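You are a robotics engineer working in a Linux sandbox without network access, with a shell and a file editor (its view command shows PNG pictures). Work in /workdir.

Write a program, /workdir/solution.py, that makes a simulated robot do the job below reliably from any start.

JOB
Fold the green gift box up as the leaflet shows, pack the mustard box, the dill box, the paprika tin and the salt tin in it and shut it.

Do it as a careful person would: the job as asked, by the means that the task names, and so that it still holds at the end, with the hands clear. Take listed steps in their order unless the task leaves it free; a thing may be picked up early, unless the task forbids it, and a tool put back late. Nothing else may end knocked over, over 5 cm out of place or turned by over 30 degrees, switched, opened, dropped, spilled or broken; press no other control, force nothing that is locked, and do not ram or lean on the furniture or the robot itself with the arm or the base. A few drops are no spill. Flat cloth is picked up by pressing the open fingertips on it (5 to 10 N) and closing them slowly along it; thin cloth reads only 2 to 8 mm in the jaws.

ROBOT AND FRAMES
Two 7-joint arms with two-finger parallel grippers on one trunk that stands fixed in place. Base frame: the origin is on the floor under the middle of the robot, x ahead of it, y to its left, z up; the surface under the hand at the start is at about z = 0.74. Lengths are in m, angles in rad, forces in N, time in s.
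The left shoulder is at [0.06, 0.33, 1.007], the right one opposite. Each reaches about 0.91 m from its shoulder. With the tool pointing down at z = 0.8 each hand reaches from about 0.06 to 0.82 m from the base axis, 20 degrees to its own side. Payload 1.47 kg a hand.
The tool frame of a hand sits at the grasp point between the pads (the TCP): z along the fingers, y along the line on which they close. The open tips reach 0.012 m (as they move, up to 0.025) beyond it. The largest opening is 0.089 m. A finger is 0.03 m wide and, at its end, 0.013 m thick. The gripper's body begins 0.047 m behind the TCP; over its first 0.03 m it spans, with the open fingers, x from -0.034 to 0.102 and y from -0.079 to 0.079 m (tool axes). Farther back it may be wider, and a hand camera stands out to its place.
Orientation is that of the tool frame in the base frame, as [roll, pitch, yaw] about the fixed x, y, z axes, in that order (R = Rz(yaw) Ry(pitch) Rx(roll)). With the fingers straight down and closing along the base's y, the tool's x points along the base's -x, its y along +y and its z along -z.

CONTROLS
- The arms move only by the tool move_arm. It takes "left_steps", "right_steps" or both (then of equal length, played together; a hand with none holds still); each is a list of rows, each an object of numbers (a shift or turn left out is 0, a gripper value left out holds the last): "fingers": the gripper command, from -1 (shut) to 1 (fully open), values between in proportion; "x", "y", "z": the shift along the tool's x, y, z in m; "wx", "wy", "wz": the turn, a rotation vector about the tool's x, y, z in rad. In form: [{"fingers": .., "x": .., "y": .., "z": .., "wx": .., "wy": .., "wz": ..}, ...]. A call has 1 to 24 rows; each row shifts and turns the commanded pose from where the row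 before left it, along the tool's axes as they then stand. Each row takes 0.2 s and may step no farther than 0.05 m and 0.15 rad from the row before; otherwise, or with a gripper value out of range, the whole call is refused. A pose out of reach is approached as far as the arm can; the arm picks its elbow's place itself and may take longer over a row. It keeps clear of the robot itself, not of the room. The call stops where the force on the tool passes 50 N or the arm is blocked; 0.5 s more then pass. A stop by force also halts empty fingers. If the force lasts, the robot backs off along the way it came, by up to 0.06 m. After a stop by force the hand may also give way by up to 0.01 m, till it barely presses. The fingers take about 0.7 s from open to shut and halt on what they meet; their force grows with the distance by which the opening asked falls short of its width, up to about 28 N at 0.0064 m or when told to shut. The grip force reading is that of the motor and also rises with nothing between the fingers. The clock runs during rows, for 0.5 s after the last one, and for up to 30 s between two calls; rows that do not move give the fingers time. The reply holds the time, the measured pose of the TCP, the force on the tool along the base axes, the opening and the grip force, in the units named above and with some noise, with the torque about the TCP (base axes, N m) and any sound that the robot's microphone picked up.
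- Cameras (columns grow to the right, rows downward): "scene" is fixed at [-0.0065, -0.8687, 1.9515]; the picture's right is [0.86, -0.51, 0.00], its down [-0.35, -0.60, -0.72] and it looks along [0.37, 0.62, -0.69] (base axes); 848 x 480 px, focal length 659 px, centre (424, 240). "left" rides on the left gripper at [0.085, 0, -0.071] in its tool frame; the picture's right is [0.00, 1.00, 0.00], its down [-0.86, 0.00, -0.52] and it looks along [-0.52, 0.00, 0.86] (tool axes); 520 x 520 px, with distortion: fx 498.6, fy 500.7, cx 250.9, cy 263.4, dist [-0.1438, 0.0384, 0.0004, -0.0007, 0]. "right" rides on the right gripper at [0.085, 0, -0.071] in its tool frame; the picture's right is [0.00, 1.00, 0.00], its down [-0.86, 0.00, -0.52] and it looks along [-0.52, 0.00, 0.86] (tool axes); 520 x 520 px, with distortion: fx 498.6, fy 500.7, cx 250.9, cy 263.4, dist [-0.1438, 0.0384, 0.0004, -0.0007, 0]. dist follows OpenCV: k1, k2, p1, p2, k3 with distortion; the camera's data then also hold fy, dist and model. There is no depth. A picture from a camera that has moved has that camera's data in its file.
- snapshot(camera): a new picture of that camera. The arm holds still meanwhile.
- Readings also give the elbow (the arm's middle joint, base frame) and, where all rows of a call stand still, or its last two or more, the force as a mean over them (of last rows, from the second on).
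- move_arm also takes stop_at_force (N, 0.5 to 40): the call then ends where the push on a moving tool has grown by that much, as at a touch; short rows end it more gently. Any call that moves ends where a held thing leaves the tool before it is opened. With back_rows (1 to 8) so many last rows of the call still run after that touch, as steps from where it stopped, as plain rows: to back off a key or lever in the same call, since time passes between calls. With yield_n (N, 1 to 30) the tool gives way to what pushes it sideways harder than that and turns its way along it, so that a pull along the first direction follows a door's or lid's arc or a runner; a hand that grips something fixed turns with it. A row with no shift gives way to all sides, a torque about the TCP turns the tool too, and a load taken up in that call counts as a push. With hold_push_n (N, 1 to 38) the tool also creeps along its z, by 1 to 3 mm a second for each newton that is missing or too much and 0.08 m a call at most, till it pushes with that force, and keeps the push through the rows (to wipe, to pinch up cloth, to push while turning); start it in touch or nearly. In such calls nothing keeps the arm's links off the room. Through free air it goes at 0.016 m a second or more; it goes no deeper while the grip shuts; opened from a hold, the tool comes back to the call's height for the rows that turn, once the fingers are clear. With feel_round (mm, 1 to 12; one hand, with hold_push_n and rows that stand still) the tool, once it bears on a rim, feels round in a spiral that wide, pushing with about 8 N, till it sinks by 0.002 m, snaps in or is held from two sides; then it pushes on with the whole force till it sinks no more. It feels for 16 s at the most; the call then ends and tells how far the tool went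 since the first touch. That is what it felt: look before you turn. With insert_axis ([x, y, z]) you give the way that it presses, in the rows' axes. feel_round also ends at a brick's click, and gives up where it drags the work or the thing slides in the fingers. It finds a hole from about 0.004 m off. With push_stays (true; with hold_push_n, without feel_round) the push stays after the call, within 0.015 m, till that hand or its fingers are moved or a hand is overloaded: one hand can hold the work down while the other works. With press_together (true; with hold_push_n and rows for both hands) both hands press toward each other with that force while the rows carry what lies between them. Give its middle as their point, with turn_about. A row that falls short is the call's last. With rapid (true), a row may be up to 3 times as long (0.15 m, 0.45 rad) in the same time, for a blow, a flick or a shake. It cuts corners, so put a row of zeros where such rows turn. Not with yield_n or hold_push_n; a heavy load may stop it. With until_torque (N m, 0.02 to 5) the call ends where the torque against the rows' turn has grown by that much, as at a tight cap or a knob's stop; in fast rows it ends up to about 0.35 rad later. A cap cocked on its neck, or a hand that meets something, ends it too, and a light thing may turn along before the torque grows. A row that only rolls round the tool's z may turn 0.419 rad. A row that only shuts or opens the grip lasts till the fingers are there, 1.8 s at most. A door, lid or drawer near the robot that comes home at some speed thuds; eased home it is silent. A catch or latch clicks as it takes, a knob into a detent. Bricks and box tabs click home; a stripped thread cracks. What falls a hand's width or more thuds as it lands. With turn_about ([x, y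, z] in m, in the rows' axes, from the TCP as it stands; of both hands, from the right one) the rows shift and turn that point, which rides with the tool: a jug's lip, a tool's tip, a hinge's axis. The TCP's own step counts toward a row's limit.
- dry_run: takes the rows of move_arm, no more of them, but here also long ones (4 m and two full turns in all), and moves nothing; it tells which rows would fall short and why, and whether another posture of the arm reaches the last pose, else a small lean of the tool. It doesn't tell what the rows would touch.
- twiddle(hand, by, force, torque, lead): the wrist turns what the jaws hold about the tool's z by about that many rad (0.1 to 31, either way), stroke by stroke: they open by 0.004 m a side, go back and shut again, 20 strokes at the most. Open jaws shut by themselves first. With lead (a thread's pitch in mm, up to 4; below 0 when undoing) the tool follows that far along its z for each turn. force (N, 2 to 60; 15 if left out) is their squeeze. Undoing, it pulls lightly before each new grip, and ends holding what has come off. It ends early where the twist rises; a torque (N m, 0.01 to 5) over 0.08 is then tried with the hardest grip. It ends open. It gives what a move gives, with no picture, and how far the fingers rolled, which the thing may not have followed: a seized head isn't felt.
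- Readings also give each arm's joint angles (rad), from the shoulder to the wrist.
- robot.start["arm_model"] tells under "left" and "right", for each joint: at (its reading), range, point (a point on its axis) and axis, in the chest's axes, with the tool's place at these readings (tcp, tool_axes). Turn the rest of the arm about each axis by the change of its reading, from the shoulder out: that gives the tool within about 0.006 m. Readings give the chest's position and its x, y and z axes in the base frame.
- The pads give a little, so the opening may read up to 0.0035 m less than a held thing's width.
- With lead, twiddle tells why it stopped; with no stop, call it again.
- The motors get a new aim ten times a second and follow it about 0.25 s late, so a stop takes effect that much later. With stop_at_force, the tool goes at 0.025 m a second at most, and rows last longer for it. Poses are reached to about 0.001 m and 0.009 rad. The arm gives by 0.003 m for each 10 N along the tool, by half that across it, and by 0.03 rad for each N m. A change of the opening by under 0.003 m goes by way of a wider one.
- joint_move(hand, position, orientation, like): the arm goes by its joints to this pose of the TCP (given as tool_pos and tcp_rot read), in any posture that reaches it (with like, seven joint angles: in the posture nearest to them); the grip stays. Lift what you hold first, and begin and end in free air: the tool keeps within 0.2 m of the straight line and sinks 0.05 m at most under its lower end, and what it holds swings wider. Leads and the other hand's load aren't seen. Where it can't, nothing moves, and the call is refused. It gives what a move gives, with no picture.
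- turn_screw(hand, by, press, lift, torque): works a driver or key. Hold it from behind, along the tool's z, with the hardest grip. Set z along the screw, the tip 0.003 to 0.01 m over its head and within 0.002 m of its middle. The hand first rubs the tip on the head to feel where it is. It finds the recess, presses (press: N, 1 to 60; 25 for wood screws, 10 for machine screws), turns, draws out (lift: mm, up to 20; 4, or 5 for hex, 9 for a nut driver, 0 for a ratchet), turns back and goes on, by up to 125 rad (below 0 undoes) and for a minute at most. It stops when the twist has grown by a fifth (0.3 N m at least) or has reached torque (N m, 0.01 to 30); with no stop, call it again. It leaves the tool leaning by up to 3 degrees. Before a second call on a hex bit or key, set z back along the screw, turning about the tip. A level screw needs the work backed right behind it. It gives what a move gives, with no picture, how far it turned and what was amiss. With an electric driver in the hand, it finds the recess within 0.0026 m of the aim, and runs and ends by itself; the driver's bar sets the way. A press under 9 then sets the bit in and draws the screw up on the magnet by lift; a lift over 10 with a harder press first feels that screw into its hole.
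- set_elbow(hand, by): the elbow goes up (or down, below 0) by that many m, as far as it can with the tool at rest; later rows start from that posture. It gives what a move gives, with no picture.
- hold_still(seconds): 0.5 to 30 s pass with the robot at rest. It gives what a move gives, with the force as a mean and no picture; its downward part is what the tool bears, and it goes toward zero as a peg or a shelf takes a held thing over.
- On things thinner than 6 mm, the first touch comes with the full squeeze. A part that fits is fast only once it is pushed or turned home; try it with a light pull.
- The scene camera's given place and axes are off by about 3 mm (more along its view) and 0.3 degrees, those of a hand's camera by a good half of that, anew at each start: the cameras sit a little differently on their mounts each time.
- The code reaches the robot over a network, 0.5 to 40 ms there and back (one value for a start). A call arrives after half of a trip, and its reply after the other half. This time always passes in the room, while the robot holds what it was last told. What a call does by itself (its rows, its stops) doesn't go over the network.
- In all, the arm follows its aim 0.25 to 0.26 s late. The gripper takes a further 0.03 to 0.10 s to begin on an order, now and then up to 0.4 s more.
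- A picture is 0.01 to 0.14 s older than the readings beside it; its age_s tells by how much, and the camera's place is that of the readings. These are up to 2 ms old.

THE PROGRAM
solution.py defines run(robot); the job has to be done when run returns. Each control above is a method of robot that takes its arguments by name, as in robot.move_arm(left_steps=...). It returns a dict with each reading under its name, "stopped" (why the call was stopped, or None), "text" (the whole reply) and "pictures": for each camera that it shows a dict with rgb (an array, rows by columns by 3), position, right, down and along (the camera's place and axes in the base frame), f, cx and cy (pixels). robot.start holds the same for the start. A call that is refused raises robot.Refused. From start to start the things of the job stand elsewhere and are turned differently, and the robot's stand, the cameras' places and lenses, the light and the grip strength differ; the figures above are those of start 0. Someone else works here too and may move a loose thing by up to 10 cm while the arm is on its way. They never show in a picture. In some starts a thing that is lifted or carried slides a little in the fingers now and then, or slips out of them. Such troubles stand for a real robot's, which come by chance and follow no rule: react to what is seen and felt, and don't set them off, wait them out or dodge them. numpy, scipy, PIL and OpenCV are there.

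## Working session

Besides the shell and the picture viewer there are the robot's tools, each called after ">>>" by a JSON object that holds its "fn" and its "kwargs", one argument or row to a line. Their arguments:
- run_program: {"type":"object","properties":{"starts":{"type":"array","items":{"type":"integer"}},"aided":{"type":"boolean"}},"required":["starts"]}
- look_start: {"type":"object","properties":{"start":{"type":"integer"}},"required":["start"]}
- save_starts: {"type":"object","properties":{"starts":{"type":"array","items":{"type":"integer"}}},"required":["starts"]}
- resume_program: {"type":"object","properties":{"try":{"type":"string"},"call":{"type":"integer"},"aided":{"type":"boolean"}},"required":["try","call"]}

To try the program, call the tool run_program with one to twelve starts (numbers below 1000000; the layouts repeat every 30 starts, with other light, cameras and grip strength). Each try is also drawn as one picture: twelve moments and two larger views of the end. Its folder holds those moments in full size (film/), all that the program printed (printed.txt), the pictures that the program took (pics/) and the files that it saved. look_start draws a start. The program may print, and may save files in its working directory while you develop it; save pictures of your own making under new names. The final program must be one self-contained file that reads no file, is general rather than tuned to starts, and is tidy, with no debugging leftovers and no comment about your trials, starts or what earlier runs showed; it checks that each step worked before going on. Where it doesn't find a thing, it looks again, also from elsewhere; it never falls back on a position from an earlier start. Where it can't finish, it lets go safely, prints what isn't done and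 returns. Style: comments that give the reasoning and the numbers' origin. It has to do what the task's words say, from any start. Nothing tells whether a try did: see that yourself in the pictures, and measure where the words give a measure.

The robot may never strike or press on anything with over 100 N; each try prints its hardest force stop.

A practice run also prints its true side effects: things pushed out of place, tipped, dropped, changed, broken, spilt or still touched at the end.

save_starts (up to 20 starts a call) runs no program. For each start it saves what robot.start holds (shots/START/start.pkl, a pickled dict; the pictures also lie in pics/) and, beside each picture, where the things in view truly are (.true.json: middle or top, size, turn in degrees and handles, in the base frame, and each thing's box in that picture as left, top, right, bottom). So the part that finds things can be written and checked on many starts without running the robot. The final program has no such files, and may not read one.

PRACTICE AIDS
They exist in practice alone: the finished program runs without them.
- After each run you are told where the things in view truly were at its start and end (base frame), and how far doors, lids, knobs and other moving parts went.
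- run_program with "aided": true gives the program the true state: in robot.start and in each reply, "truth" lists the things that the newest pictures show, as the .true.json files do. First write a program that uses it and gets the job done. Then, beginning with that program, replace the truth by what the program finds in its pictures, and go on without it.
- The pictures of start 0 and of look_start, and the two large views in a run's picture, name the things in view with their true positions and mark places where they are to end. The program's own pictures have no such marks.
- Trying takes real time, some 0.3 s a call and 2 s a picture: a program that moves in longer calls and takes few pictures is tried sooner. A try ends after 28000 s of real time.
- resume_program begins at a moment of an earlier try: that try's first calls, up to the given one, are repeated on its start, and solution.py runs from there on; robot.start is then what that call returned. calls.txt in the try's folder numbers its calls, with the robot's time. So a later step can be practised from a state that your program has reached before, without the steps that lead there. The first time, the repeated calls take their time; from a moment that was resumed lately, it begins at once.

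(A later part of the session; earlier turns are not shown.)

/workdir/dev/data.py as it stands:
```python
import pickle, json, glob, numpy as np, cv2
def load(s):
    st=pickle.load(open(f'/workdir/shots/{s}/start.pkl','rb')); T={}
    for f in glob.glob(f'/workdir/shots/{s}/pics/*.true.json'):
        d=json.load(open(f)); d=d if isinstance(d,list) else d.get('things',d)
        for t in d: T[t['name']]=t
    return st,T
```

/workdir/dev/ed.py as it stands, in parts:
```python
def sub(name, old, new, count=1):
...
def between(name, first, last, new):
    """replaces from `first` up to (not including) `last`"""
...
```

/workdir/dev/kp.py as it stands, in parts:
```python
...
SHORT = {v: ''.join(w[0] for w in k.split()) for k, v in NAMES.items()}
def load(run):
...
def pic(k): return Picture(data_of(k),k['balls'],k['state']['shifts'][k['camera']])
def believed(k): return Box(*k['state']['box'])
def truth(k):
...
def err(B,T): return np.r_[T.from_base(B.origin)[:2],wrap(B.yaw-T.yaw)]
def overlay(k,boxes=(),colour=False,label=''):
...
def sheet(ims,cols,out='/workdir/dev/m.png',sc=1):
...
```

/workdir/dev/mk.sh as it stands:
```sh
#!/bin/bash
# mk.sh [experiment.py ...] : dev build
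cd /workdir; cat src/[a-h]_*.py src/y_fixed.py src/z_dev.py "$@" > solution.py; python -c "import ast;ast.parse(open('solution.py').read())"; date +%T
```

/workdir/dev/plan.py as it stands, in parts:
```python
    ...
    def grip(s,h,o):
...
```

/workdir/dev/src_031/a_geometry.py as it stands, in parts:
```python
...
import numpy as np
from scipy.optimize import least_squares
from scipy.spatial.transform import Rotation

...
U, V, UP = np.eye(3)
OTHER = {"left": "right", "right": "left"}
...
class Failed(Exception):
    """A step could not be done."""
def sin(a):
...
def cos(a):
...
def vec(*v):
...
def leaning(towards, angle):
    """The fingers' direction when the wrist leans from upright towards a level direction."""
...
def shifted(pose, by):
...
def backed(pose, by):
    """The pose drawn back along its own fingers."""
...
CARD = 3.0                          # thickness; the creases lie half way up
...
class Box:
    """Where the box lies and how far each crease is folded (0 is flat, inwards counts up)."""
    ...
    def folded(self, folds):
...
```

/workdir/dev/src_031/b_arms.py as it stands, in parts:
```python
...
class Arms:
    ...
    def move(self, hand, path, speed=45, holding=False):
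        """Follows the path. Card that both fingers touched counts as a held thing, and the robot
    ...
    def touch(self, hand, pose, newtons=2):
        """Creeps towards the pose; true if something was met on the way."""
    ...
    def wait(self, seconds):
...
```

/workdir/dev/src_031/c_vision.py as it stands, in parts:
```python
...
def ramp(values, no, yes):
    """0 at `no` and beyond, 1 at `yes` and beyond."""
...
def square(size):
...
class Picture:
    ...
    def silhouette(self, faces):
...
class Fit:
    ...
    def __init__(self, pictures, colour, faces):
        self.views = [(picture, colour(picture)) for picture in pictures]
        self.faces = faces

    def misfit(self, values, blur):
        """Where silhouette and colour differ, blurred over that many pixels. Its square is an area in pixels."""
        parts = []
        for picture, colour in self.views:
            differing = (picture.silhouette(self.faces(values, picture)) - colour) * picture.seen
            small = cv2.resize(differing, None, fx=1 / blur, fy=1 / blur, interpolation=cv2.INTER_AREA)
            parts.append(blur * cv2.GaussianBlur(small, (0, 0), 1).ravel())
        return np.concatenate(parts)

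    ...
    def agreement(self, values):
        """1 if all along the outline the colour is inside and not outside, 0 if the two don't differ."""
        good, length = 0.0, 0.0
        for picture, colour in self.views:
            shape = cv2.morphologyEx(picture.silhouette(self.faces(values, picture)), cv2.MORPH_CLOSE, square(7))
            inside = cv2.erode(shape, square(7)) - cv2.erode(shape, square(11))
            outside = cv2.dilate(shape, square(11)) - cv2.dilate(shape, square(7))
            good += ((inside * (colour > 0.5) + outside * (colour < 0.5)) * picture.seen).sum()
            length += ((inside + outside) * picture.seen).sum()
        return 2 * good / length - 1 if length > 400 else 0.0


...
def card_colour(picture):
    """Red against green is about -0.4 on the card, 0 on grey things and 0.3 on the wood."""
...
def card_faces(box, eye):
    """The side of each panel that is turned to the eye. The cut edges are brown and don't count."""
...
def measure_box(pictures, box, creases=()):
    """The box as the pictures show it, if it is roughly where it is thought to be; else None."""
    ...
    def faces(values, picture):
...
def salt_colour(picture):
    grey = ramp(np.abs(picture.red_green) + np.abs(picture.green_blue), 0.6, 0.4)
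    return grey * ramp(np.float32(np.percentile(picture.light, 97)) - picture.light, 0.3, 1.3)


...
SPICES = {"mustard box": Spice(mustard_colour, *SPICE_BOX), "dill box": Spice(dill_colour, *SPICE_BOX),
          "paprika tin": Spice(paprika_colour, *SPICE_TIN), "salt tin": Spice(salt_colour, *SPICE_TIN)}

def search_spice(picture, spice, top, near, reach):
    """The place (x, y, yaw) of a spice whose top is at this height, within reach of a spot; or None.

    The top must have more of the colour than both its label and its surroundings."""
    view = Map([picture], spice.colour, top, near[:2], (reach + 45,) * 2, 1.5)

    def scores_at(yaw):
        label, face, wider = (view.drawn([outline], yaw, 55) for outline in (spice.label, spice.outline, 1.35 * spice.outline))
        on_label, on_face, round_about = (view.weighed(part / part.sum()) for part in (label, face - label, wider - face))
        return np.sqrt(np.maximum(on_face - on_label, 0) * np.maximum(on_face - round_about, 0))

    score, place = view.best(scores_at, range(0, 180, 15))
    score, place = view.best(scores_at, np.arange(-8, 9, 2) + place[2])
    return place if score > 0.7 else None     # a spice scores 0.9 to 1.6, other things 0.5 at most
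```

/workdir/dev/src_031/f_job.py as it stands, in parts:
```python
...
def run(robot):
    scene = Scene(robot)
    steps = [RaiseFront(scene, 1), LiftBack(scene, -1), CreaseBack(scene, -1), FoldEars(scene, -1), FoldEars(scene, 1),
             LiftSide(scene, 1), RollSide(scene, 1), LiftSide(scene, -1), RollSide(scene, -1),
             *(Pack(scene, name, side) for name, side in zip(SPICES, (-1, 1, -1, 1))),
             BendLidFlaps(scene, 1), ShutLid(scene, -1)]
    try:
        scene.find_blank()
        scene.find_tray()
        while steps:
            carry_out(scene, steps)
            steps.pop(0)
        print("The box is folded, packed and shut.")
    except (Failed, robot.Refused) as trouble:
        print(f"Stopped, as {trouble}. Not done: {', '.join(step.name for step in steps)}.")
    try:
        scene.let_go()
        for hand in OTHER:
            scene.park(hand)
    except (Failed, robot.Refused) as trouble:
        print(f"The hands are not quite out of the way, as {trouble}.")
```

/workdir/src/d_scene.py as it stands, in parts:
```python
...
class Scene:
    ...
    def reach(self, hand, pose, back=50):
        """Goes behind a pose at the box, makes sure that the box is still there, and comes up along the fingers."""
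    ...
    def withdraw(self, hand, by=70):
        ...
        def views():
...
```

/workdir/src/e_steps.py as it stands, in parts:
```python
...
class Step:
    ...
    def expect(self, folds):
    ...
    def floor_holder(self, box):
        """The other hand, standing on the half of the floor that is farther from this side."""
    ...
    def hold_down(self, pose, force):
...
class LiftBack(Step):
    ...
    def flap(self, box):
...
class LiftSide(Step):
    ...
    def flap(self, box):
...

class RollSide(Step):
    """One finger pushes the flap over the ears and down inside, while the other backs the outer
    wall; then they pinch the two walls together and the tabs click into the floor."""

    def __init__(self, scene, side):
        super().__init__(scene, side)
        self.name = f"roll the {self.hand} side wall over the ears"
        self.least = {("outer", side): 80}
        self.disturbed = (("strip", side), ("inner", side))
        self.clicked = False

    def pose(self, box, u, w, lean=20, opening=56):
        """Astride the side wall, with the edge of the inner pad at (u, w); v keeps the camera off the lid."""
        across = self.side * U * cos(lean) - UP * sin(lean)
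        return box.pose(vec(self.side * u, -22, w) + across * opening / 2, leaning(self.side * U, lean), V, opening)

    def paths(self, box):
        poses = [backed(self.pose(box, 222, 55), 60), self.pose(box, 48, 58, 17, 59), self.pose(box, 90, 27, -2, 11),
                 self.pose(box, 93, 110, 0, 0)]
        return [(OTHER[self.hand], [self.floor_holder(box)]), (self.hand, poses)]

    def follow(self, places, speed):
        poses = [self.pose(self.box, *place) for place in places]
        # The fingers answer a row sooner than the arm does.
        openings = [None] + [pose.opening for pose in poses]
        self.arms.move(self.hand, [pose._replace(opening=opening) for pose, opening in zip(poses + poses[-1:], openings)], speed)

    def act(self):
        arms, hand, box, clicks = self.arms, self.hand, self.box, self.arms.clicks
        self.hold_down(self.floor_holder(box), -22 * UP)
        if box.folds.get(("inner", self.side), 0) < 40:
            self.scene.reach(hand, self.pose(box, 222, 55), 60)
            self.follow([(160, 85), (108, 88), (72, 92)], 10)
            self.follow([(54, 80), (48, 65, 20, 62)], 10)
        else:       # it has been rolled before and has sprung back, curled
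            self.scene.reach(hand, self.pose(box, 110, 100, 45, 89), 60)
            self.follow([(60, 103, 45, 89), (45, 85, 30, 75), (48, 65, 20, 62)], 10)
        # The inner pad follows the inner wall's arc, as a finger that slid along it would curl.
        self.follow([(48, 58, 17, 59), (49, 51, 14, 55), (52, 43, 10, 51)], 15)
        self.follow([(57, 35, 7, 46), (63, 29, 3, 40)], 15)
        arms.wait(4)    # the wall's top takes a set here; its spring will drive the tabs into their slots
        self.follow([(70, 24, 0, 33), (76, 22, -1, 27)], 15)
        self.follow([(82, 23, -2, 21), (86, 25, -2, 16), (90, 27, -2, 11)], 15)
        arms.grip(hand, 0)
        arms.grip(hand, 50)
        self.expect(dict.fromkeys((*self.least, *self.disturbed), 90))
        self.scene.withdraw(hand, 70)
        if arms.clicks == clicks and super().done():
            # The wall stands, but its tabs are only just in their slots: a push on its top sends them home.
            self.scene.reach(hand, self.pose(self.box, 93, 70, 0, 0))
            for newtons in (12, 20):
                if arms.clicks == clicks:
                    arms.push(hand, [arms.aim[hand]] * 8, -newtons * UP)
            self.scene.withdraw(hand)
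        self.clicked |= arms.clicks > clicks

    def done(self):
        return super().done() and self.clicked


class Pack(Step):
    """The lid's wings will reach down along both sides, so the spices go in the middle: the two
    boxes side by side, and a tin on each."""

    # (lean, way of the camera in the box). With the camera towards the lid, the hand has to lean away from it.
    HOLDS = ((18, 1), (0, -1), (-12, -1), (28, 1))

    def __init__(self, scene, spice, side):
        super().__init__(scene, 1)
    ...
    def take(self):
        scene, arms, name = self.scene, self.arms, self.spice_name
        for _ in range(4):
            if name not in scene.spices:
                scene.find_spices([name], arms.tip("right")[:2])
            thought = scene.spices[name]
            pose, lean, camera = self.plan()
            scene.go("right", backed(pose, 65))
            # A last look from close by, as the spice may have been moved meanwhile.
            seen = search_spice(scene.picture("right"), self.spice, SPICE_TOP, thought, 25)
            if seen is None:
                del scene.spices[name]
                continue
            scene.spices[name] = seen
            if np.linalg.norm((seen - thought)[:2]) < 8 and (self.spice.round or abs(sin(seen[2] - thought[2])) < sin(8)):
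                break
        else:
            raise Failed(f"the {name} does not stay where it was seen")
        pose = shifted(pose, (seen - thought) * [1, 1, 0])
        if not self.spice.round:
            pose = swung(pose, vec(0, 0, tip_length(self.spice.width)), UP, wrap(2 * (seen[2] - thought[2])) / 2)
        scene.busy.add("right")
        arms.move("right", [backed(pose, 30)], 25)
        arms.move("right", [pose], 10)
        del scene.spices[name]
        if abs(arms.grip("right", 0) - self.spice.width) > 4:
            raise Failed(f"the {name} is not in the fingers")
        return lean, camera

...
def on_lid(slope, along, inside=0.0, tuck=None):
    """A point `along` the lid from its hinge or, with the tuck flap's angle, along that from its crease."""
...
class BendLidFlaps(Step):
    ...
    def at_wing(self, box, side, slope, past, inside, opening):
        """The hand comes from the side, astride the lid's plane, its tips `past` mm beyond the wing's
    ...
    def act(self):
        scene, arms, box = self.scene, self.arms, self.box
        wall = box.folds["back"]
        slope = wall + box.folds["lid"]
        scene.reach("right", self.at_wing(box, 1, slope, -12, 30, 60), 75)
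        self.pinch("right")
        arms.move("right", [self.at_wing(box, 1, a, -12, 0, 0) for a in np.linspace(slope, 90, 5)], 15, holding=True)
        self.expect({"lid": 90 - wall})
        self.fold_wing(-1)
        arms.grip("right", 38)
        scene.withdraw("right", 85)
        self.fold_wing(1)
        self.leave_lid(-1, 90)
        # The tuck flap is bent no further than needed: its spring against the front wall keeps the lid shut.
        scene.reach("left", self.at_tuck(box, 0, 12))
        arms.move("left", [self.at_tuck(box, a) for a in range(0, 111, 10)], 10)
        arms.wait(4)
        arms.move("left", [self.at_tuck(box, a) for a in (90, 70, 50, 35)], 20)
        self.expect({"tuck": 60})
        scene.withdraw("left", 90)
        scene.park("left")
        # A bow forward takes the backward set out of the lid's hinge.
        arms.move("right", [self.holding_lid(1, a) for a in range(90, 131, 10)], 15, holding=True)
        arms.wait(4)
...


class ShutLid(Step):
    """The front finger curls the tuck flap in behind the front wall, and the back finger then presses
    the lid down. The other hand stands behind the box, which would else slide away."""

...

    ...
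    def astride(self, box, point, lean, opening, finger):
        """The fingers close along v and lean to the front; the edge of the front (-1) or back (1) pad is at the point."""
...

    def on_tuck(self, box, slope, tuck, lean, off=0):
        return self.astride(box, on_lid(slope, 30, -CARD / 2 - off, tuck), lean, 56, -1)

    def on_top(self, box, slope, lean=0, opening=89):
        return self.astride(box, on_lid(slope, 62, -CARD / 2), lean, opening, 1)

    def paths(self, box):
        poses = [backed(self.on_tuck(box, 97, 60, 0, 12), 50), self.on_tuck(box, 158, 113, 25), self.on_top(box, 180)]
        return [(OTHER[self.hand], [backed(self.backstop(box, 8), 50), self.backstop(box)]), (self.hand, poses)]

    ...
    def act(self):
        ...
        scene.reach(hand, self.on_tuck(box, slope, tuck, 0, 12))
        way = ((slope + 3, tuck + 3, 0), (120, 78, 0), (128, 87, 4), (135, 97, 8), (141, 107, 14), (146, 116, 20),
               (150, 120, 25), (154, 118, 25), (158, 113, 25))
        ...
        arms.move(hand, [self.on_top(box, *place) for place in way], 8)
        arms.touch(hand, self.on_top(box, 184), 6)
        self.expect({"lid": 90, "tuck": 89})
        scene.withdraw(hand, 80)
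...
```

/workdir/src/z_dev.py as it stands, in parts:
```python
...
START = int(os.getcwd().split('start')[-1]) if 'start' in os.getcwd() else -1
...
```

View /workdir/dev/m.png

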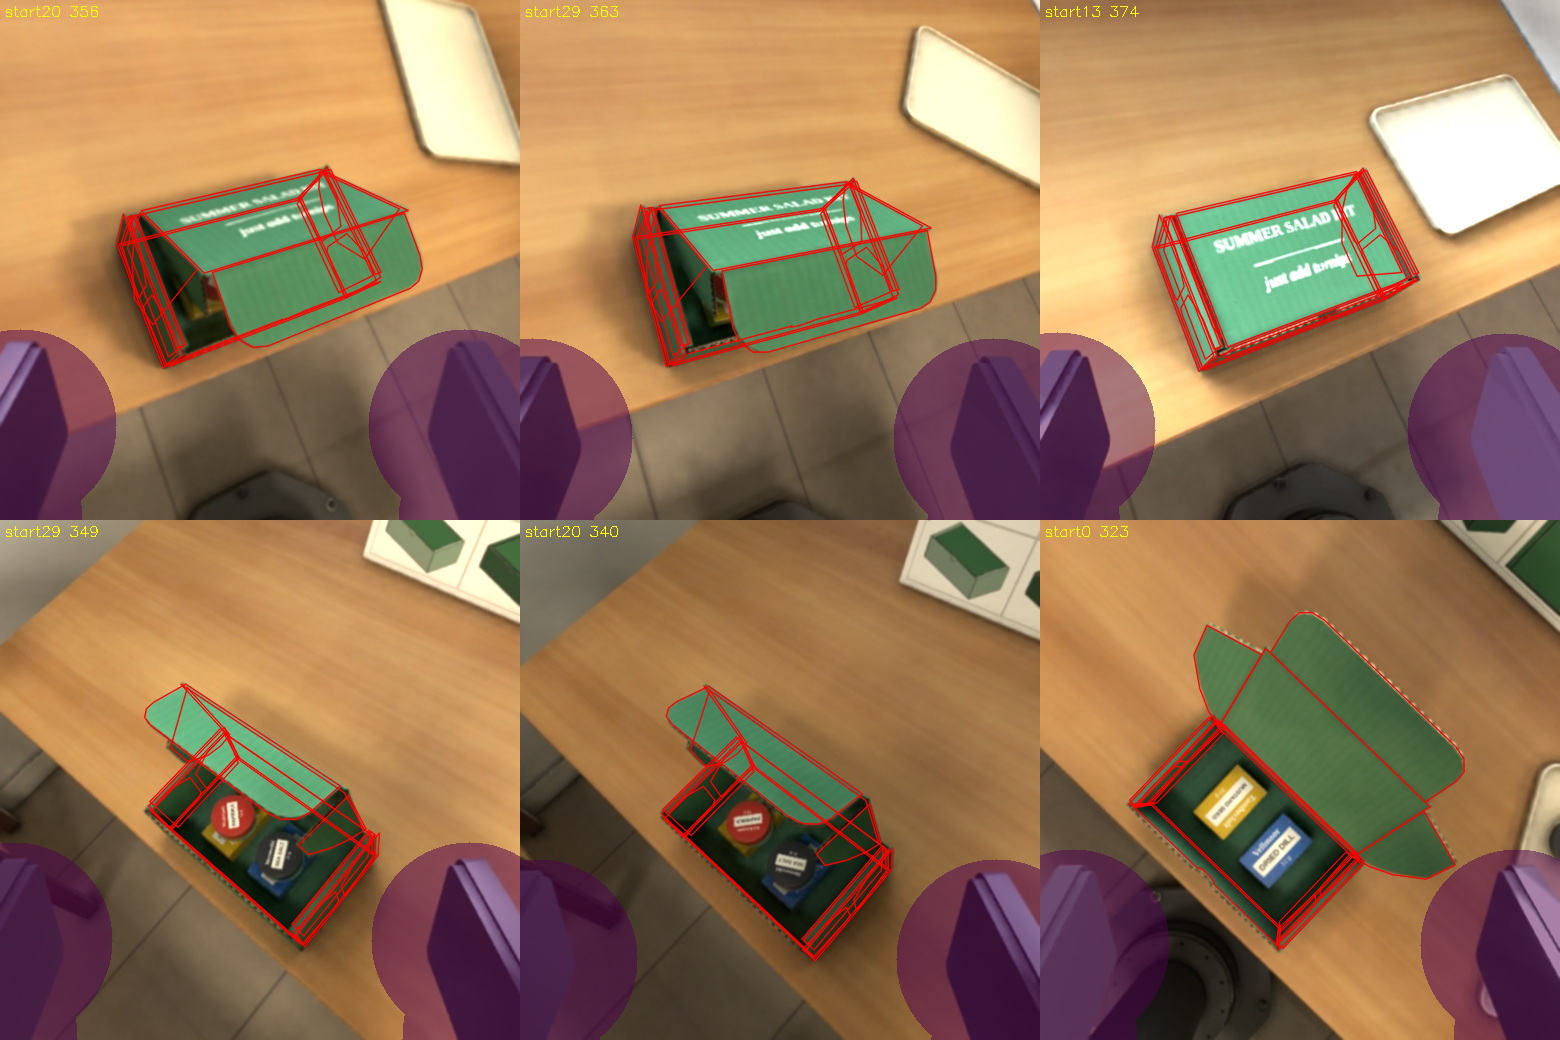

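```bash
cd /workdir/runs && awk '/STEP raise/,/STEP lift the back/' 033_start20/log.txt | cut -c1-130 | grep -v "snap\|travel\|TEXT"; awk '/STEP raise/,/STEP lift the back/' 033_start13/log.txt | cut -c1-130 | grep -v "snap\|TEXT"; grep -B3 -A3 "STOP.*50 N" 033_start6/log.txt 033_start13/log.txt -h | cut -c1-130 | grep -v TEXT
```

```text
STEP raise the front wall call 18 cpu20
22 t63 move<reach:1205 l -29,27,13 F 0,0,0 o0 H0 box -1,0,0,0 
23 t66 push<hold_down:1205 l -29,26,10 F -1,0,33 o0 H0 box -1,0,0,0 
26 t77 move<reach:1206 r -25,-140,12 F -1,0,0 o0 H35 box -1,0,0,0 
27 t78 move<find_edge:1209 r -25,-140,5 F 0,-1,-1 o0 H34 box -1,0,0,0 
28 t79 touch<find_edge:1209 r -25,-141,0 F 0,0,1 o0 H34 box -1,0,0,0 
29 t81 push<find_edge:1209 r -25,-132,0 F -1,-2,1 o0 H34 box -1,0,0,0 
30 t83 push<find_edge:1209 r -25,-132,0 F 1,-12,1 o0 H34 box -1,0,0,0 
31 t84 push<lift_edge:1210 r -24,-131,11 F 0,-11,-1 o0 H33 box -1,0,0,0 fw=10
32 t85 push<lift_edge:1210 r -24,-126,28 F 3,-13,2 o0 H34 box 0,0,0,0 fw=27
33 t86 move<act:1211 r -25,-135,25 F 0,0,0 o0 H34 box 0,0,0,0 fw=7
34 t88 move<act:1213 r -25,-137,2 F 0,1,1 o0 H34 box 0,0,0,0 
35 t89 push<act:1214 r -25,-131,2 F 0,-3,-1 o0 H34 box 0,0,0,0 
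36 t90 push<act:1215 r -25,-131,2 F 0,-7,0 o0 H33 box 0,0,0,0 
37 t92 push<lift_edge:1216 r -25,-128,17 F 2,-10,1 o0 H34 box 0,0,0,0 fw=21
38 t93 push<lift_edge:1216 r -26,-119,33 F 4,-12,4 o0 H33 box -1,1,0,0 fw=39
39 t97 move<act:1217 r 39,-39,38 F -1,-5,2 o0 H32 box -1,1,0,0 fw=133
   STOP stopped in row 4 (left hand): the force on the tool passed its limit at 50 N (the readings are from 
40 t98 move<act:1219 r 38,-26,42 F 1,-2,3 o0 H2 box 0,5,2,0 fw=136 lfe=-2 rfe=-2
41 t101 push<hold_down:1219 l -30,28,10 F -1,0,32 o0 H3 box 0,5,2,0 
   STOP stopped in row 4 (left hand): the force on the tool passed its limit at 50 N (the readings are from 
42 t103 move<act:1219 r 37,-18,39 F 0,0,5 o0 H3 box 0,9,3,0 fw=140 lfe=-12 rfe=-12 low=1 row=1
43 t106 push<hold_down:1219 l -31,29,10 F -2,-1,34 o0 H4 box 0,9,3,0 lfe=-11 rfe=-11
44 t106 move<act:1219 r 37,-15,34 F 1,-10,8 o0 H33 box 0,9,4,0 fw=146 lfe=-23 rfe=-23
45 t113 wait<press_down_to:1220 r 37,-13,33 F 0,-8,7 o0 H33 box 0,9,4,0 fw=147 lfe=-28 rfe=-28
46 t115 move<act:1221 r 38,-44,109 F 0,0,0 o0 H35 box 0,9,4,0 fw=87 lfe=-12 rfe=-12
47 t116 move<withdraw:1224 l -79,39,71 F 1,1,0 o0 H0 box -3,7,4,0 
SURVEY 609,134,-86 box 3,1,1,0 fw=87(87) lfe=-14(-12) rfe=-13(-12) cpu0.6
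STEP lift the back wall call 50 cpu28
STEP raise the front wall call 19 cpu25
20 t67 move<travel:1205 r 89,35,56 F 0,0,1 o0 H0 box 0,0,-1,0 
22 t68 move<reach:1205 r 64,34,14 F 1,-1,0 o0 H-0 box 0,0,-1,0 
   STOP stopped in row 12 (right hand): the arm was blocked; the commanded pose is now the measured one
23 t72 push<hold_down:1205 r 64,33,11 F -1,1,1 o0 H-1 box 0,0,-1,0 
24 t74 move<travel:1206 l 26,-140,61 F 1,0,0 o0 H2 box 0,0,-1,0 
   STOP stopped in row 12 (right hand): the arm was blocked; the commanded pose is now the measured one
25 t77 push<hold_down:1206 r 64,33,12 F -1,0,2 o0 H1 box -1,0,-1,0 
26 t78 move<reach:1206 l 26,-140,12 F 1,0,0 o0 H3 box -1,0,-1,0 
   STOP stopped in row 12 (right hand): the arm was blocked; the commanded pose is now the measured one
27 t82 push<hold_down:1206 r 63,33,12 F 1,0,3 o0 H-0 box -2,1,-1,0 
28 t82 move<find_edge:1209 l 25,-141,4 F 0,0,0 o0 H4 box -2,1,-1,0 
29 t85 push<hold_down:1209 r 64,33,12 F 4,2,32 o0 H1 box -2,1,-1,0 
30 t87 touch<find_edge:1209 l 26,-141,0 F 0,0,0 o0 H32 box -2,1,-1,0 
31 t89 push<find_edge:1209 l 26,-136,0 F 0,-1,1 o0 H32 box -2,1,-1,0 
32 t90 push<find_edge:1209 l 26,-132,1 F -2,-15,4 o0 H31 box -2,1,-1,0 
33 t92 push<lift_edge:1210 l 25,-130,13 F -2,-10,-2 o0 H31 box -2,1,-1,0 fw=11
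34 t93 push<lift_edge:1210 l 27,-118,33 F 0,0,0 o0 H31 box -2,1,-1,0 fw=5
FAILED the front wall's edge has slipped off the fingers
35 t95 move<withdraw:0 l 26,-118,131 F -1,1,0 o0 H31 box -2,1,-1,0 
36 t97 move<withdraw:0 r 134,14,56 F 1,-1,0 o0 H-0 box 22,-8,-1,0 
37 t102 move<travel:0 r 805,91,276 F 0,0,-1 o0 H-1 box 22,-8,-1,0 
38 t104 move<travel:0 l 3,-53,316 F 0,0,0 o89 H-0 box 22,-8,-1,0 
SURVEY 560,329,-111 box 0,0,0,0 fw=3(6) lfe=-3(-0) rfe=-0(0) cpu0.9
40 t109 move<travel:1205 l -40,-208,287 F 0,0,-1 o89 H-1 box 0,0,0,0 
41 t114 move<travel:1205 r 120,74,76 F 1,0,0 o0 H0 box 0,0,0,0 
42 t116 move<travel:1205 r 94,45,52 F 0,0,1 o0 H-0 box 0,0,0,0 
44 t118 move<reach:1205 r 65,29,15 F 0,0,0 o0 H1 box 0,0,0,0 
45 t121 push<hold_down:1205 r 66,28,12 F 2,5,31 o0 H-0 box -1,0,0,0 
46 t123 move<travel:1206 l 45,-141,62 F 0,0,0 o0 H31 box -1,0,0,0 
47 t124 move<reach:1206 l 44,-141,12 F 0,0,0 o0 H32 box -1,0,0,0 
48 t125 move<find_edge:1209 l 45,-141,5 F 0,0,0 o0 H31 box -1,0,0,0 
49 t126 touch<find_edge:1209 l 45,-140,0 F 1,0,0 o0 H31 box -1,0,0,0 
50 t128 push<find_edge:1209 l 44,-134,0 F 1,0,0 o0 H30 box -1,0,0,0 
51 t130 push<find_edge:1209 l 44,-132,0 F 0,-13,3 o0 H30 box -1,0,0,0 
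52 t131 push<lift_edge:1210 l 44,-129,13 F -3,-10,-1 o0 H30 box -1,0,0,0 fw=17
53 t132 push<lift_edge:1210 l 45,-122,30 F -1,-7,-1 o0 H31 box -1,0,0,0 fw=35
54 t133 move<act:1211 l 44,-135,25 F 0,0,0 o0 H30 box -1,0,0,0 fw=12
55 t134 move<act:1213 l 45,-137,3 F 0,0,0 o0 H31 box -1,0,-1,0 
56 t136 push<act:1214 l 45,-131,3 F 0,0,0 o0 H32 box -1,0,-1,0 
57 t137 push<act:1215 l 45,-130,4 F 0,-8,1 o0 H31 box -1,0,-1,0 
58 t138 push<lift_edge:1216 l 45,-125,19 F 0,-6,0 o0 H31 box -1,0,-1,0 fw=28
59 t140 push<lift_edge:1216 l 45,-116,32 F 0,-6,0 o0 H30 box -1,1,-1,0 fw=44
60 t143 move<act:1217 l 40,-39,38 F 0,-4,0 o0 H30 box -1,1,-1,0 fw=133
61 t144 move<act:1219 l 38,-17,31 F 0,-16,11 o0 H29 box -2,7,-4,0 rfe=-36 fw=150 lfe=-36
62 t151 wait<press_down_to:1220 l 39,-10,31 F -1,-3,5 o0 H30 box -2,7,-4,0 rfe=-50 fw=152 lfe=-50
63 t153 move<act:1221 l 40,-43,109 F 0,0,0 o0 H30 box -2,7,-4,0 rfe=-25 fw=89 lfe=-25
64 t154 move<withdraw:1224 r 130,48,55 F 0,0,-1 o0 H-0 box 16,4,-3,0 
65 t158 move<travel:0 r 782,113,277 F -1,-1,0 o0 H-0 box 16,4,-3,0 
66 t160 move<travel:0 l 0,-35,346 F -1,1,-1 o89 H0 box 16,4,-3,0 
SURVEY 557,314,-114 box 0,1,0,0 fw=89(88) lfe=-26(-25) rfe=-23(-25) cpu1.0
STEP lift the back wall call 67 cpu33
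230 t508 move<follow:1418 l -89,-21,23 F 3,0,-1 o28 H21 box -1,0,0,0 liw=56
   STOP stopped in row 3 (right hand): the force on the tool passed its limit at 50 N (the readings are from
231 t509 move<follow:1419 l -92,-21,25 F 0,0,1 o22 H2 box -2,0,0,0 lwt=90 liw=73
232 t512 push<hold_down:1419 r 40,-2,8 F -1,1,22 o0 H2 box -2,0,0,0 lwt=88 liw=74
233 t514 move<follow:1419 l -94,-22,26 F 1,0,-1 o18 H22 box -2,-1,0,0 lwt=76 liw=92
--
240 t534 move<follow:1419 l -95,-23,27 F 3,-1,-2 o14 H22 box -2,-1,0,0 lwt=71 liw=102
   STOP stopped in row 1 (right hand): the force on the tool passed its limit at 50 N (the readings are from
241 t534 move<grip:1420 l -97,-23,28 F 0,1,0 o10 H1 box -2,-1,0,0 lwt=69 liw=111
242 t535 move<grip:1420 l -95,-23,27 F -2,-2,5 o10 H1 box 0,0,0,0 low=90
243 t538 push<hold_down:1420 r 38,-1,8 F 0,2,21 o0 H4 box 0,0,0,0 rwt=80 lwt=70 liw=110
```

```bash
cd /workdir && cp -r src dev/src_033 && cat dev/ed.py && cat > dev/e1.py <<'E'
from ed import *
sub('c','''        self.views = [(picture, colour(picture)) for picture in pictures]
''','''        self.views = []
        for picture in pictures:
            # What the colour encloses, such as print or the things in the box, says nothing about the outline.
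            image = colour(picture)
            coloured = image > 0.5
            enclosed = cv2.dilate(np.uint8(binary_fill_holes(coloured) & ~coloured), square(5))
            self.views.append((picture, image, picture.seen * (1 - enclosed)))
''')
sub('c','''        for picture, colour in self.views:
            differing = (picture.silhouette(self.faces(values, picture)) - colour) * picture.seen''','''        for picture, colour, telling in self.views:
            differing = (picture.silhouette(self.faces(values, picture)) - colour) * telling''')
sub('c','''        for picture, colour in self.views:
            shape =''','''        for picture, colour, telling in self.views:
            shape =''')
sub('c','''(colour < 0.5)) * picture.seen).sum()
            length += ((inside + outside) * picture.seen).sum()''','''(colour < 0.5)) * telling).sum()
            length += ((inside + outside) * telling).sum()''')
sub('a','from scipy.optimize import least_squares\n','from scipy.ndimage import binary_fill_holes\n')
E
grep -n least_squares src/*.py; cd dev && python e1.py && cat > t_all.py <<'E'
# all kept surveys again, with the present code
from kp import *
import sys
for run in sys.argv[1:]:
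    K=load(run); out=[]
    for k in K:
        if 'result' not in k: continue
        B=believed(k); T=truth(k); old=Box(*k['result']); cr=list(k['creases'])
        if B.folds.get('back',0)>60: cr=list(dict.fromkeys([*cr,'lid']))
        if B.folds.get(('outer',-1),0)>80 and B.folds.get(('outer',1),0)>80: B=B.folded({'back':90.5,'front':89})
        N=measure_box([pic(k)],B,cr)
        if N is None: print(run,k['n'],k['step'],'NONE'); continue
        e0,e1=err(old,T),err(N,T)
        bad=[(SHORT[c],round(N.folds.get(c,0)),round(T.folds[c])) for c in cr if c in T.folds and abs(N.folds.get(c,0)-T.folds[c])>6 and c[0] not in('strip','inner','outer')]
        out.append((np.hypot(*e0[:2]),np.hypot(*e1[:2])))
        if max(out[-1])>2.6 or bad: print(run,k['n'],k['step'][:20],e0,e1,bad)
    print(run,'mean',np.mean(out,0).round(2).tolist(),'max',np.max(out,0))
E
(OMP_NUM_THREADS=1 python t_all.py 033_start0 033_start20 033_start16 > o1.txt &  OMP_NUM_THREADS=1 python t_all.py 033_start29 033_start13 033_start6 > o2.txt; wait); cat o1.txt o2.txt
```

```text
def sub(name, old, new, count=1):
    import glob
    path = glob.glob('/workdir/src/%s_*.py' % name)[0]
    s = open(path).read()
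    assert s.count(old) == count, (path, old[:60], s.count(old))
    open(path, 'w').write(s.replace(old, new))
def between(name, first, last, new):
    """replaces from `first` up to (not including) `last`"""
    import glob
    path = glob.glob('/workdir/src/%s_*.py' % name)[0]
    s = open(path).read()
    assert s.count(first) == 1, (first, s.count(first))
    i = s.index(first); j = s.index(last, i + 1) if last else len(s)
    open(path, 'w').write(s[:i] + new + s[j:])
src/a_geometry.py:9:from scipy.optimize import least_squares
033_start0 122 fold in the left ear [ 0.9  1.2 -0.1] [ 0.8  1.4 -0.1] [('l', -49, -36)]
033_start0 281 roll the left side w [1.1 2.5 0.4] [1.  1.2 0.3] []
033_start0 mean [1.62, 1.47] max [2.7 2.1]
033_start20 50 raise the front wall [-2.5 -1.3 -0.6] [-2.5 -1.2 -0.5] []
033_start20 242 pack the mustard box [-0.4 -2.3  0.2] [-0.4 -3.6  0.2] []
033_start20 257 pack the dill box [-1.  -2.3  0.2] [-0.8 -3.9  0.3] []
033_start20 272 pack the paprika tin [-1.2 -2.2  0.1] [-1.1 -3.8  0.2] []
033_start20 287 pack the salt tin [-0.3 -2.2  0.2] [-0.5 -3.8  0.2] []
033_start20 340 bend the lid's wings [-1.9 -1.9  0.3] [-2.1 -0.8  0.3] []
033_start20 356 shut the lid NONE
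033_start20 372 shut the lid [ 0.4 -0.2 -0. ] [ 0.6 -0.8 -0.1] [('llw', 61, 103)]
033_start20 388 shut the lid [-2.7  1.7 -0.4] [-2.2  1.4 -0.4] [('llw', 61, 103)]
033_start20 mean [1.7, 1.99] max [3.2 4. ]
033_start16 105 fold in the left ear [-0.5  2.3 -0.2] [-0.1  2.6 -0.2] [('l', -51, -37)]
033_start16 mean [1.58, 1.56] max [2.4 2.6]
033_start29 349 bend the lid's wings [-0.8  5.2 -0.6] [-0.7  4.9 -0.9] []
033_start29 378 shut the lid [-0.5 -0.6 -0.2] [-0.9 -2.  -0.2] [('llw', 63, 103)]
033_start29 394 shut the lid [-0.7 -0.   0.3] [-0.2 -1.3  0. ] [('llw', 62, 103)]
033_start29 mean [1.11, 1.13] max [5.2 4.9]
033_start13 359 bend the lid's wings [-1.   7.4  0.2] [-0.7  7.6  0.3] []
033_start13 mean [1.6, 1.38] max [7.4 7.6]
033_start6 mean [1.49, 1.42] max [2.5 2.5]
```

```bash
cd /workdir/dev && cat > t_lid2.py <<'E'
from kp import *
ims=[]
for run,n in (('033_start20',356),('033_start20',372),('033_start29',349),('033_start13',359),('033_start20',257),('033_start0',122)):
    k=[k for k in load(run) if k['n']==n][0]
    im=overlay(k,[truth(k)],colour=True); ims.append(im)
sheet(ims,3)
E
OMP_NUM_THREADS=1 python t_lid2.py | cut -c1-100
```

```text
(no output)
```

View /workdir/dev/m.png

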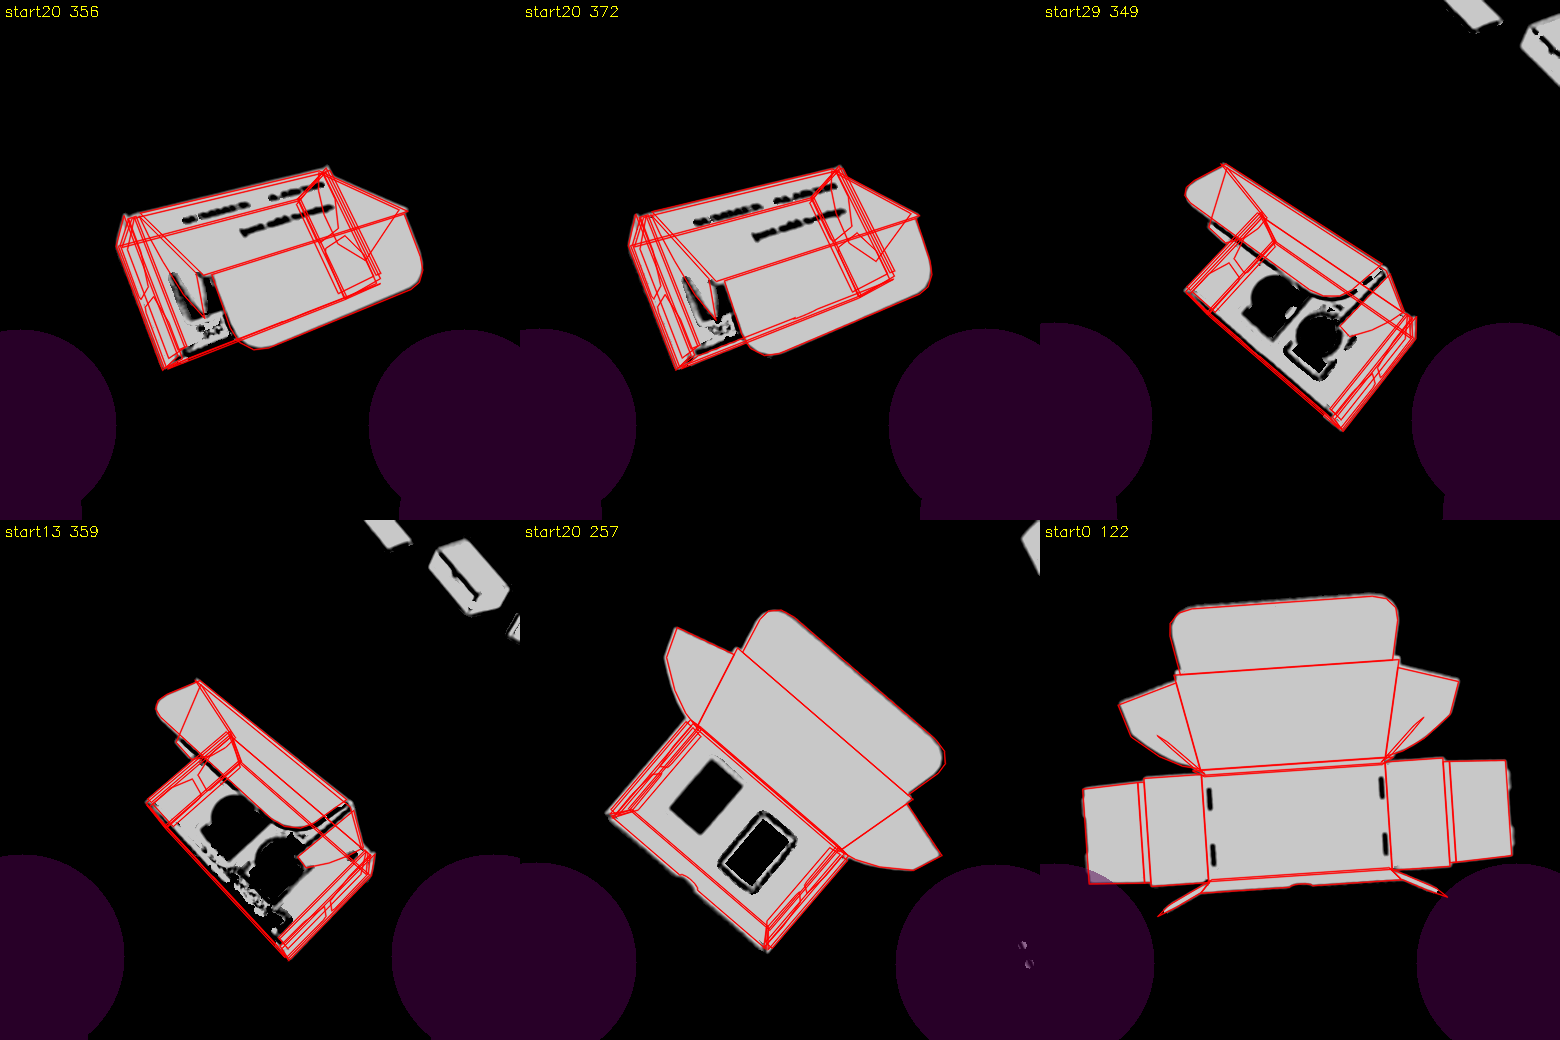

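```bash
cd /workdir/dev && cat > t_dark.py <<'E'
from kp import *
ims=[]
for run,n in (('033_start20',356),('033_start29',349),('033_start13',359),('033_start20',257)):
    k=[k for k in load(run) if k['n']==n][0]; P=pic(k); T=truth(k)
    sil=cv2.erode(P.silhouette(card_faces(T,P.place)),square(7))>0; c=card_colour(P)>0.5
    m=P.rgb.max(2)
    print(run,'card max-channel pct',np.percentile(m[sil&c],[1,10,50,90]),'non-card inside',np.percentile(m[sil&~c],[10,30,50,70,90]),'outside',np.percentile(m[~sil&(P.seen>0)],[0.5,2,10,50]))
    ims.append(np.clip(255*(P.rgb[130:480,90:440,::-1]/255)**0.45,0,255).astype(np.uint8))
sheet(ims,4)
E
OMP_NUM_THREADS=1 python t_dark.py
```

```text
033_start20 card max-channel pct [ 20.1  42.9 111.8 121.5] non-card inside [ 24.1  51.9  75.7 155.  181.9] outside [ 30.5  38.6  75.4 171.8]
033_start29 card max-channel pct [ 13.8  23.8  56.7 143.9] non-card inside [ 32.1  44.2  66.6 109.  142.9] outside [ 38.7  56.3  70.3 143.1]
033_start13 card max-channel pct [ 26.6  43.8  95.2 254.9] non-card inside [ 37.9  52.4  81.6 119.2 175.8] outside [ 62.2  73.1  85.2 200.7]
033_start20 card max-channel pct [14.9 28.7 58.8 75.9] non-card inside [ 31.1  91.8 113.9 138.6 160.9] outside [  8.5  14.1  46.4 116.8]
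```

View /workdir/dev/m.png

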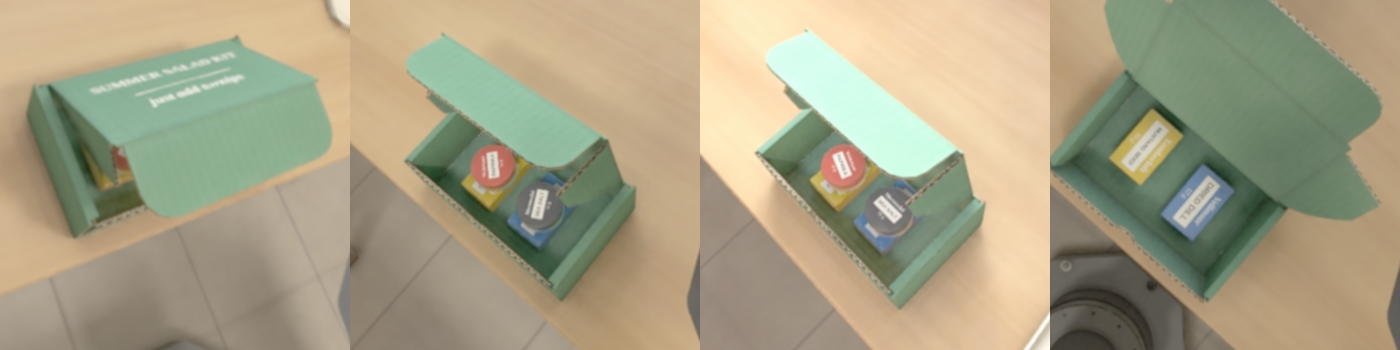

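```bash
cd /workdir && cp dev/src_033/c_vision.py src/ && cat > dev/e2.py <<'E'
from ed import *
sub('a','from scipy.ndimage import binary_fill_holes\n','')
sub('c','''    return grey * ramp(np.float32(np.percentile(picture.light, 97)) - picture.light, 0.3, 1.3)''',
'''    return grey * ramp(cv2.dilate(picture.light, square(81)) - picture.light, 0.3, 1.3)     # darker than its label''')
sub('f','zip(SPICES, (-1, 1, -1, 1))','zip(SPICES, (-1, 1, 1, -1))')

between('e','class RollSide(Step):','class Pack(Step):','''class RollSide(Step):
    """One finger pushes the flap over the ears and down inside, while the other backs the outer
    wall; then they pinch the two walls together and the tabs click into the floor."""

    def __init__(self, scene, side):
        super().__init__(scene, side)
        self.name = f"roll the {self.hand} side wall over the ears"
        self.outer, self.strip, self.inner = ((name, side) for name in ("outer", "strip", "inner"))
        self.least, self.disturbed = {self.outer: 80}, (self.inner,)
        self.clicked = False

    def pose(self, box, u, w, lean=20, opening=56):
        """Astride the side wall, with the edge of the inner pad at (u, w); v keeps the camera off the lid."""
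        across = self.side * U * cos(lean) - UP * sin(lean)
        return box.pose(vec(self.side * u, -22, w) + across * opening / 2, leaning(self.side * U, lean), V, opening)

    def paths(self, box):
        poses = [backed(self.pose(box, 222, 55), 60), self.pose(box, 48, 58, 17, 59), self.pose(box, 90, 27, -2, 11),
                 self.pose(box, 93, 110, 0, 0)]
        return [(OTHER[self.hand], [self.floor_holder(box)]), (self.hand, poses)]

    def follow(self, places, speed):
        poses = [self.pose(self.box, *place) for place in places]
        # The fingers answer a row sooner than the arm does.
        openings = [None] + [pose.opening for pose in poses]
        self.arms.move(self.hand, [pose._replace(opening=opening) for pose, opening in zip(poses + poses[-1:], openings)], speed)

    def roll(self):
        hand, box = self.hand, self.box
        if box.folds.get(self.inner, 0) < 40:
            self.scene.reach(hand, self.pose(box, 222, 55), 60)
            self.follow([(160, 85), (108, 88), (72, 92)], 10)
            self.follow([(54, 80), (48, 65, 20, 62)], 10)
        else:       # it has been rolled before and has sprung back, curled
            self.scene.reach(hand, self.pose(box, 110, 100, 45, 89), 60)
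            self.follow([(60, 103, 45, 89), (45, 85, 30, 75), (48, 65, 20, 62)], 10)
        # The inner pad follows the inner wall's arc, as a finger that slid along it would curl.
        self.follow([(48, 58, 17, 59), (49, 51, 14, 55), (52, 43, 10, 51)], 15)
        self.follow([(57, 35, 7, 46), (63, 29, 3, 40)], 15)
        self.arms.wait(4)       # the wall's top takes a set here; its spring helps the tabs into their slots
        self.follow([(70, 24, 0, 33), (76, 22, -1, 27), (82, 24, -1, 21)], 15)

    def act(self):
        arms, hand, clicks = self.arms, self.hand, self.arms.clicks
        self.hold_down(self.floor_holder(self.box), -22 * UP)
        self.roll()
        self.expect({self.outer: 90, self.strip: 81, self.inner: 98})
        for _ in range(2):
            if arms.clicks == clicks:
                # The tabs are over their slots only while the three layers (10 mm) lie close together.
                # The pinch is light, so that the pads can slide down and drag the inner wall along.
                self.follow([(86, 28, 0, 16), (89, 32, 0, 12)], 15)
                arms.grip(hand, 8)
                arms.touch(hand, shifted(arms.aim[hand], -15 * UP), 24)
                arms.grip(hand, 16)
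        arms.grip(hand, 50)
        self.scene.withdraw(hand, 70)
        if arms.clicks == clicks:       # tabs that are only just in their slots go home with a push on the wall's top
            self.scene.reach(hand, self.pose(self.box, 94, 70, 0, 0), 30)
            arms.touch(hand, self.pose(self.box, 94, 57, 0, 0), 15)
            self.scene.withdraw(hand)
        self.clicked |= arms.clicks > clicks

    def done(self):
        standing = super().done()
        if standing:
            self.expect({"front": 89, "back": 91, self.inner: 98})      # the ears now hold those walls upright
        elif self.box.folds.get(self.inner, 0) > 40:
            self.expect({self.strip: 50, self.inner: 65})       # green on green, so only its curl is seen, not how much
        else:
            self.expect({self.strip: 0})
        return standing and self.clicked


''')

sub('e','''        arms.move("right", [pose], 10)
        del scene.spices[name]
        if abs(''','''        del scene.spices[name]
        if arms.touch("right", pose, 6) and arms.pose("right").p[2] > pose.p[2] + 5:
            raise Failed(f"the fingers have met something above the {name}")
        if abs(''')

sub('e','''        scene.reach("right", self.at_wing(box, 1, slope, -12, 30, 60), 75)
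''','''        scene.reach("right", self.at_wing(box, 1, slope, -12, 0, 0)._replace(opening=60), 75)
''')

between('e','    def on_tuck(self, box, slope, tuck, lean, off=0):','    def on_top(','''    def on_tuck(self, box, slope, tuck, lean, off=0):
        """The front pad's edge on the tuck flap. From a slope of about 128 on, the back pad's edge bears on the lid."""
        span = 44
        along = span * sin(lean + 180 - slope) / sin(tuck) - CARD / 2 * sin(tuck / 2) / cos(tuck / 2)
        return self.astride(box, on_lid(slope, min(along, 34), -CARD / 2 - off, tuck), lean, span, -1)

''')
sub('e','self.on_tuck(box, 158, 113, 25), self.on_top','self.on_tuck(box, 158, 113, 20), self.on_top')
between('e','        way = ((slope + 3, tuck + 3, 0)','        arms.touch(hand, self.on_top(box, 184)','''        # The tuck flap's tip passes the front wall's top at a slope of 150, 16 mm inside it, and is 30 mm down at 169.
        way = ((100, 63, 0), (120, 78, 0), (128, 87, 2), (135, 97, 6), (141, 107, 10), (146, 116, 14), (150, 120, 17),
               (154, 118, 19), (158, 113, 20), (162, 108, 18), (166, 104, 13), (169, 101, 8))
        arms.move(hand, [self.on_tuck(box, max(a, slope + 3), b, lean) for a, b, lean in way], 7)
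        arms.move(hand, [self.on_top(box, *place) for place in ((169, 8, 56), (170, 4, 72), (171,), (175,))], 8)
''')
sub('e','''        self.expect({"lid": 90, "tuck": 89})''','''        self.expect({"lid": 90, "tuck": 89, ("wing", -1): 103, ("wing", 1): 103})''')
sub('e','''    """The front finger curls the tuck flap in behind the front wall, and the back finger then presses
    the lid down.''','''    """The front finger curls the tuck flap in behind the front wall while the back finger takes
    the lid down.''')
E
cd dev && python e2.py && cat > t_salt.py <<'E'
from kp import *
import re
src=open('/workdir/src/c_vision.py').read().replace('return place if score > 0.7 else None','return score, place')
G=dict(S); exec(src,G)
for run in ('033_start0','033_start6','033_start20','033_start29','033_start13','033_start16'):
    K=load(run); out=[]
    for k in K:
        if 'salt tin' not in k['truth'] or 'salt tin' not in k['fresh'] or k['camera']=='scene': continue
        if not (('done' in k['via'] and k['step']=='pack the salt tin') or 'find_spices' in k['via'] or ('take' in k['via'] and 'salt' in k['step'])): continue
        P=pic(k); c=1000*np.array(k['truth']['salt tin']['centre'])
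        far='find_spices' in k['via'] and k['step'] is None
        sc,pl=G['search_spice'](P,G['SPICES']['salt tin'],c[2]+9,c,230 if far else 20)
        out.append('%s %.2f (%.0f)'%('find' if far else 'done' if 'done' in k['via'] else 'take',sc,np.linalg.norm(pl[:2]-c[:2])))
    print(run,out[:6])
E
OMP_NUM_THREADS=1 python t_salt.py
```

```text
033_start0 ['find 1.24 (1)', 'take 1.36 (1)', 'done 1.16 (3)', 'take 1.31 (1)', 'take 0.00 (92)', 'take 0.00 (92)']
033_start6 ['find 0.39 (267)', 'find 1.32 (3)', 'take 0.00 (92)', 'take 1.36 (3)', 'take 1.22 (2)', 'done 0.96 (1)']
033_start20 ['find 1.32 (1)', 'take 1.44 (1)', 'done 1.29 (2)', 'take 1.41 (1)', 'take 1.39 (2)', 'take 1.42 (1)']
033_start29 ['find 1.31 (2)', 'take 0.00 (92)', 'take 1.32 (2)', 'take 1.43 (1)', 'done 1.26 (1)']
033_start13 ['find 0.33 (289)', 'find 1.43 (1)', 'take 1.48 (1)', 'done 0.85 (1)']
033_start16 ['find 1.37 (2)']
```

```bash
cd /workdir && cat > dev/x_sab.py <<'E'

if START == 29:
    _act, _on = ShutLid.act, ShutLid.on_tuck
    def act_(s):
        s.tries = getattr(s, 'tries', 0) + 1
        s.spoil = s.tries == 1
        try: _act(s)
        finally: s.spoil = False
    def on_(s, box, slope, tuck, lean, off=0):
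        if getattr(s, 'spoil', False): tuck = min(tuck, 72); slope = min(slope, 160)
        return _on(s, box, slope, tuck, lean, off)
    ShutLid.act, ShutLid.on_tuck = act_, on_
E
dev/mk.sh dev/x_sab.py; SMOKE=1 OMP_NUM_THREADS=1 python dev/plan.py 20 2>&1 | tail -8 | cut -c1-200
```

```text
17:32:53
  UNREACHABLE right [ 0.4 -0.3  1.1] [-1.1 -0.7  0.9  2.1  0.5  1.5  2.7]
  J7 right t0 [ 0.  -0.4  0.   2.2  0.   1.3  3. ]
  J7 right t1 [ 0.  -0.4  0.   2.2 -0.   1.3  2.9]
20 t643 cpu19 r a-25>40 c-1 H(-29,29) az150 l32 c1[5s] LiftBa-1@95,140,-0[4s] FoldEa-1@95,140,-90[0s] m0/g6 d0/g6 p0/g12 s0/g6 shut0 
```

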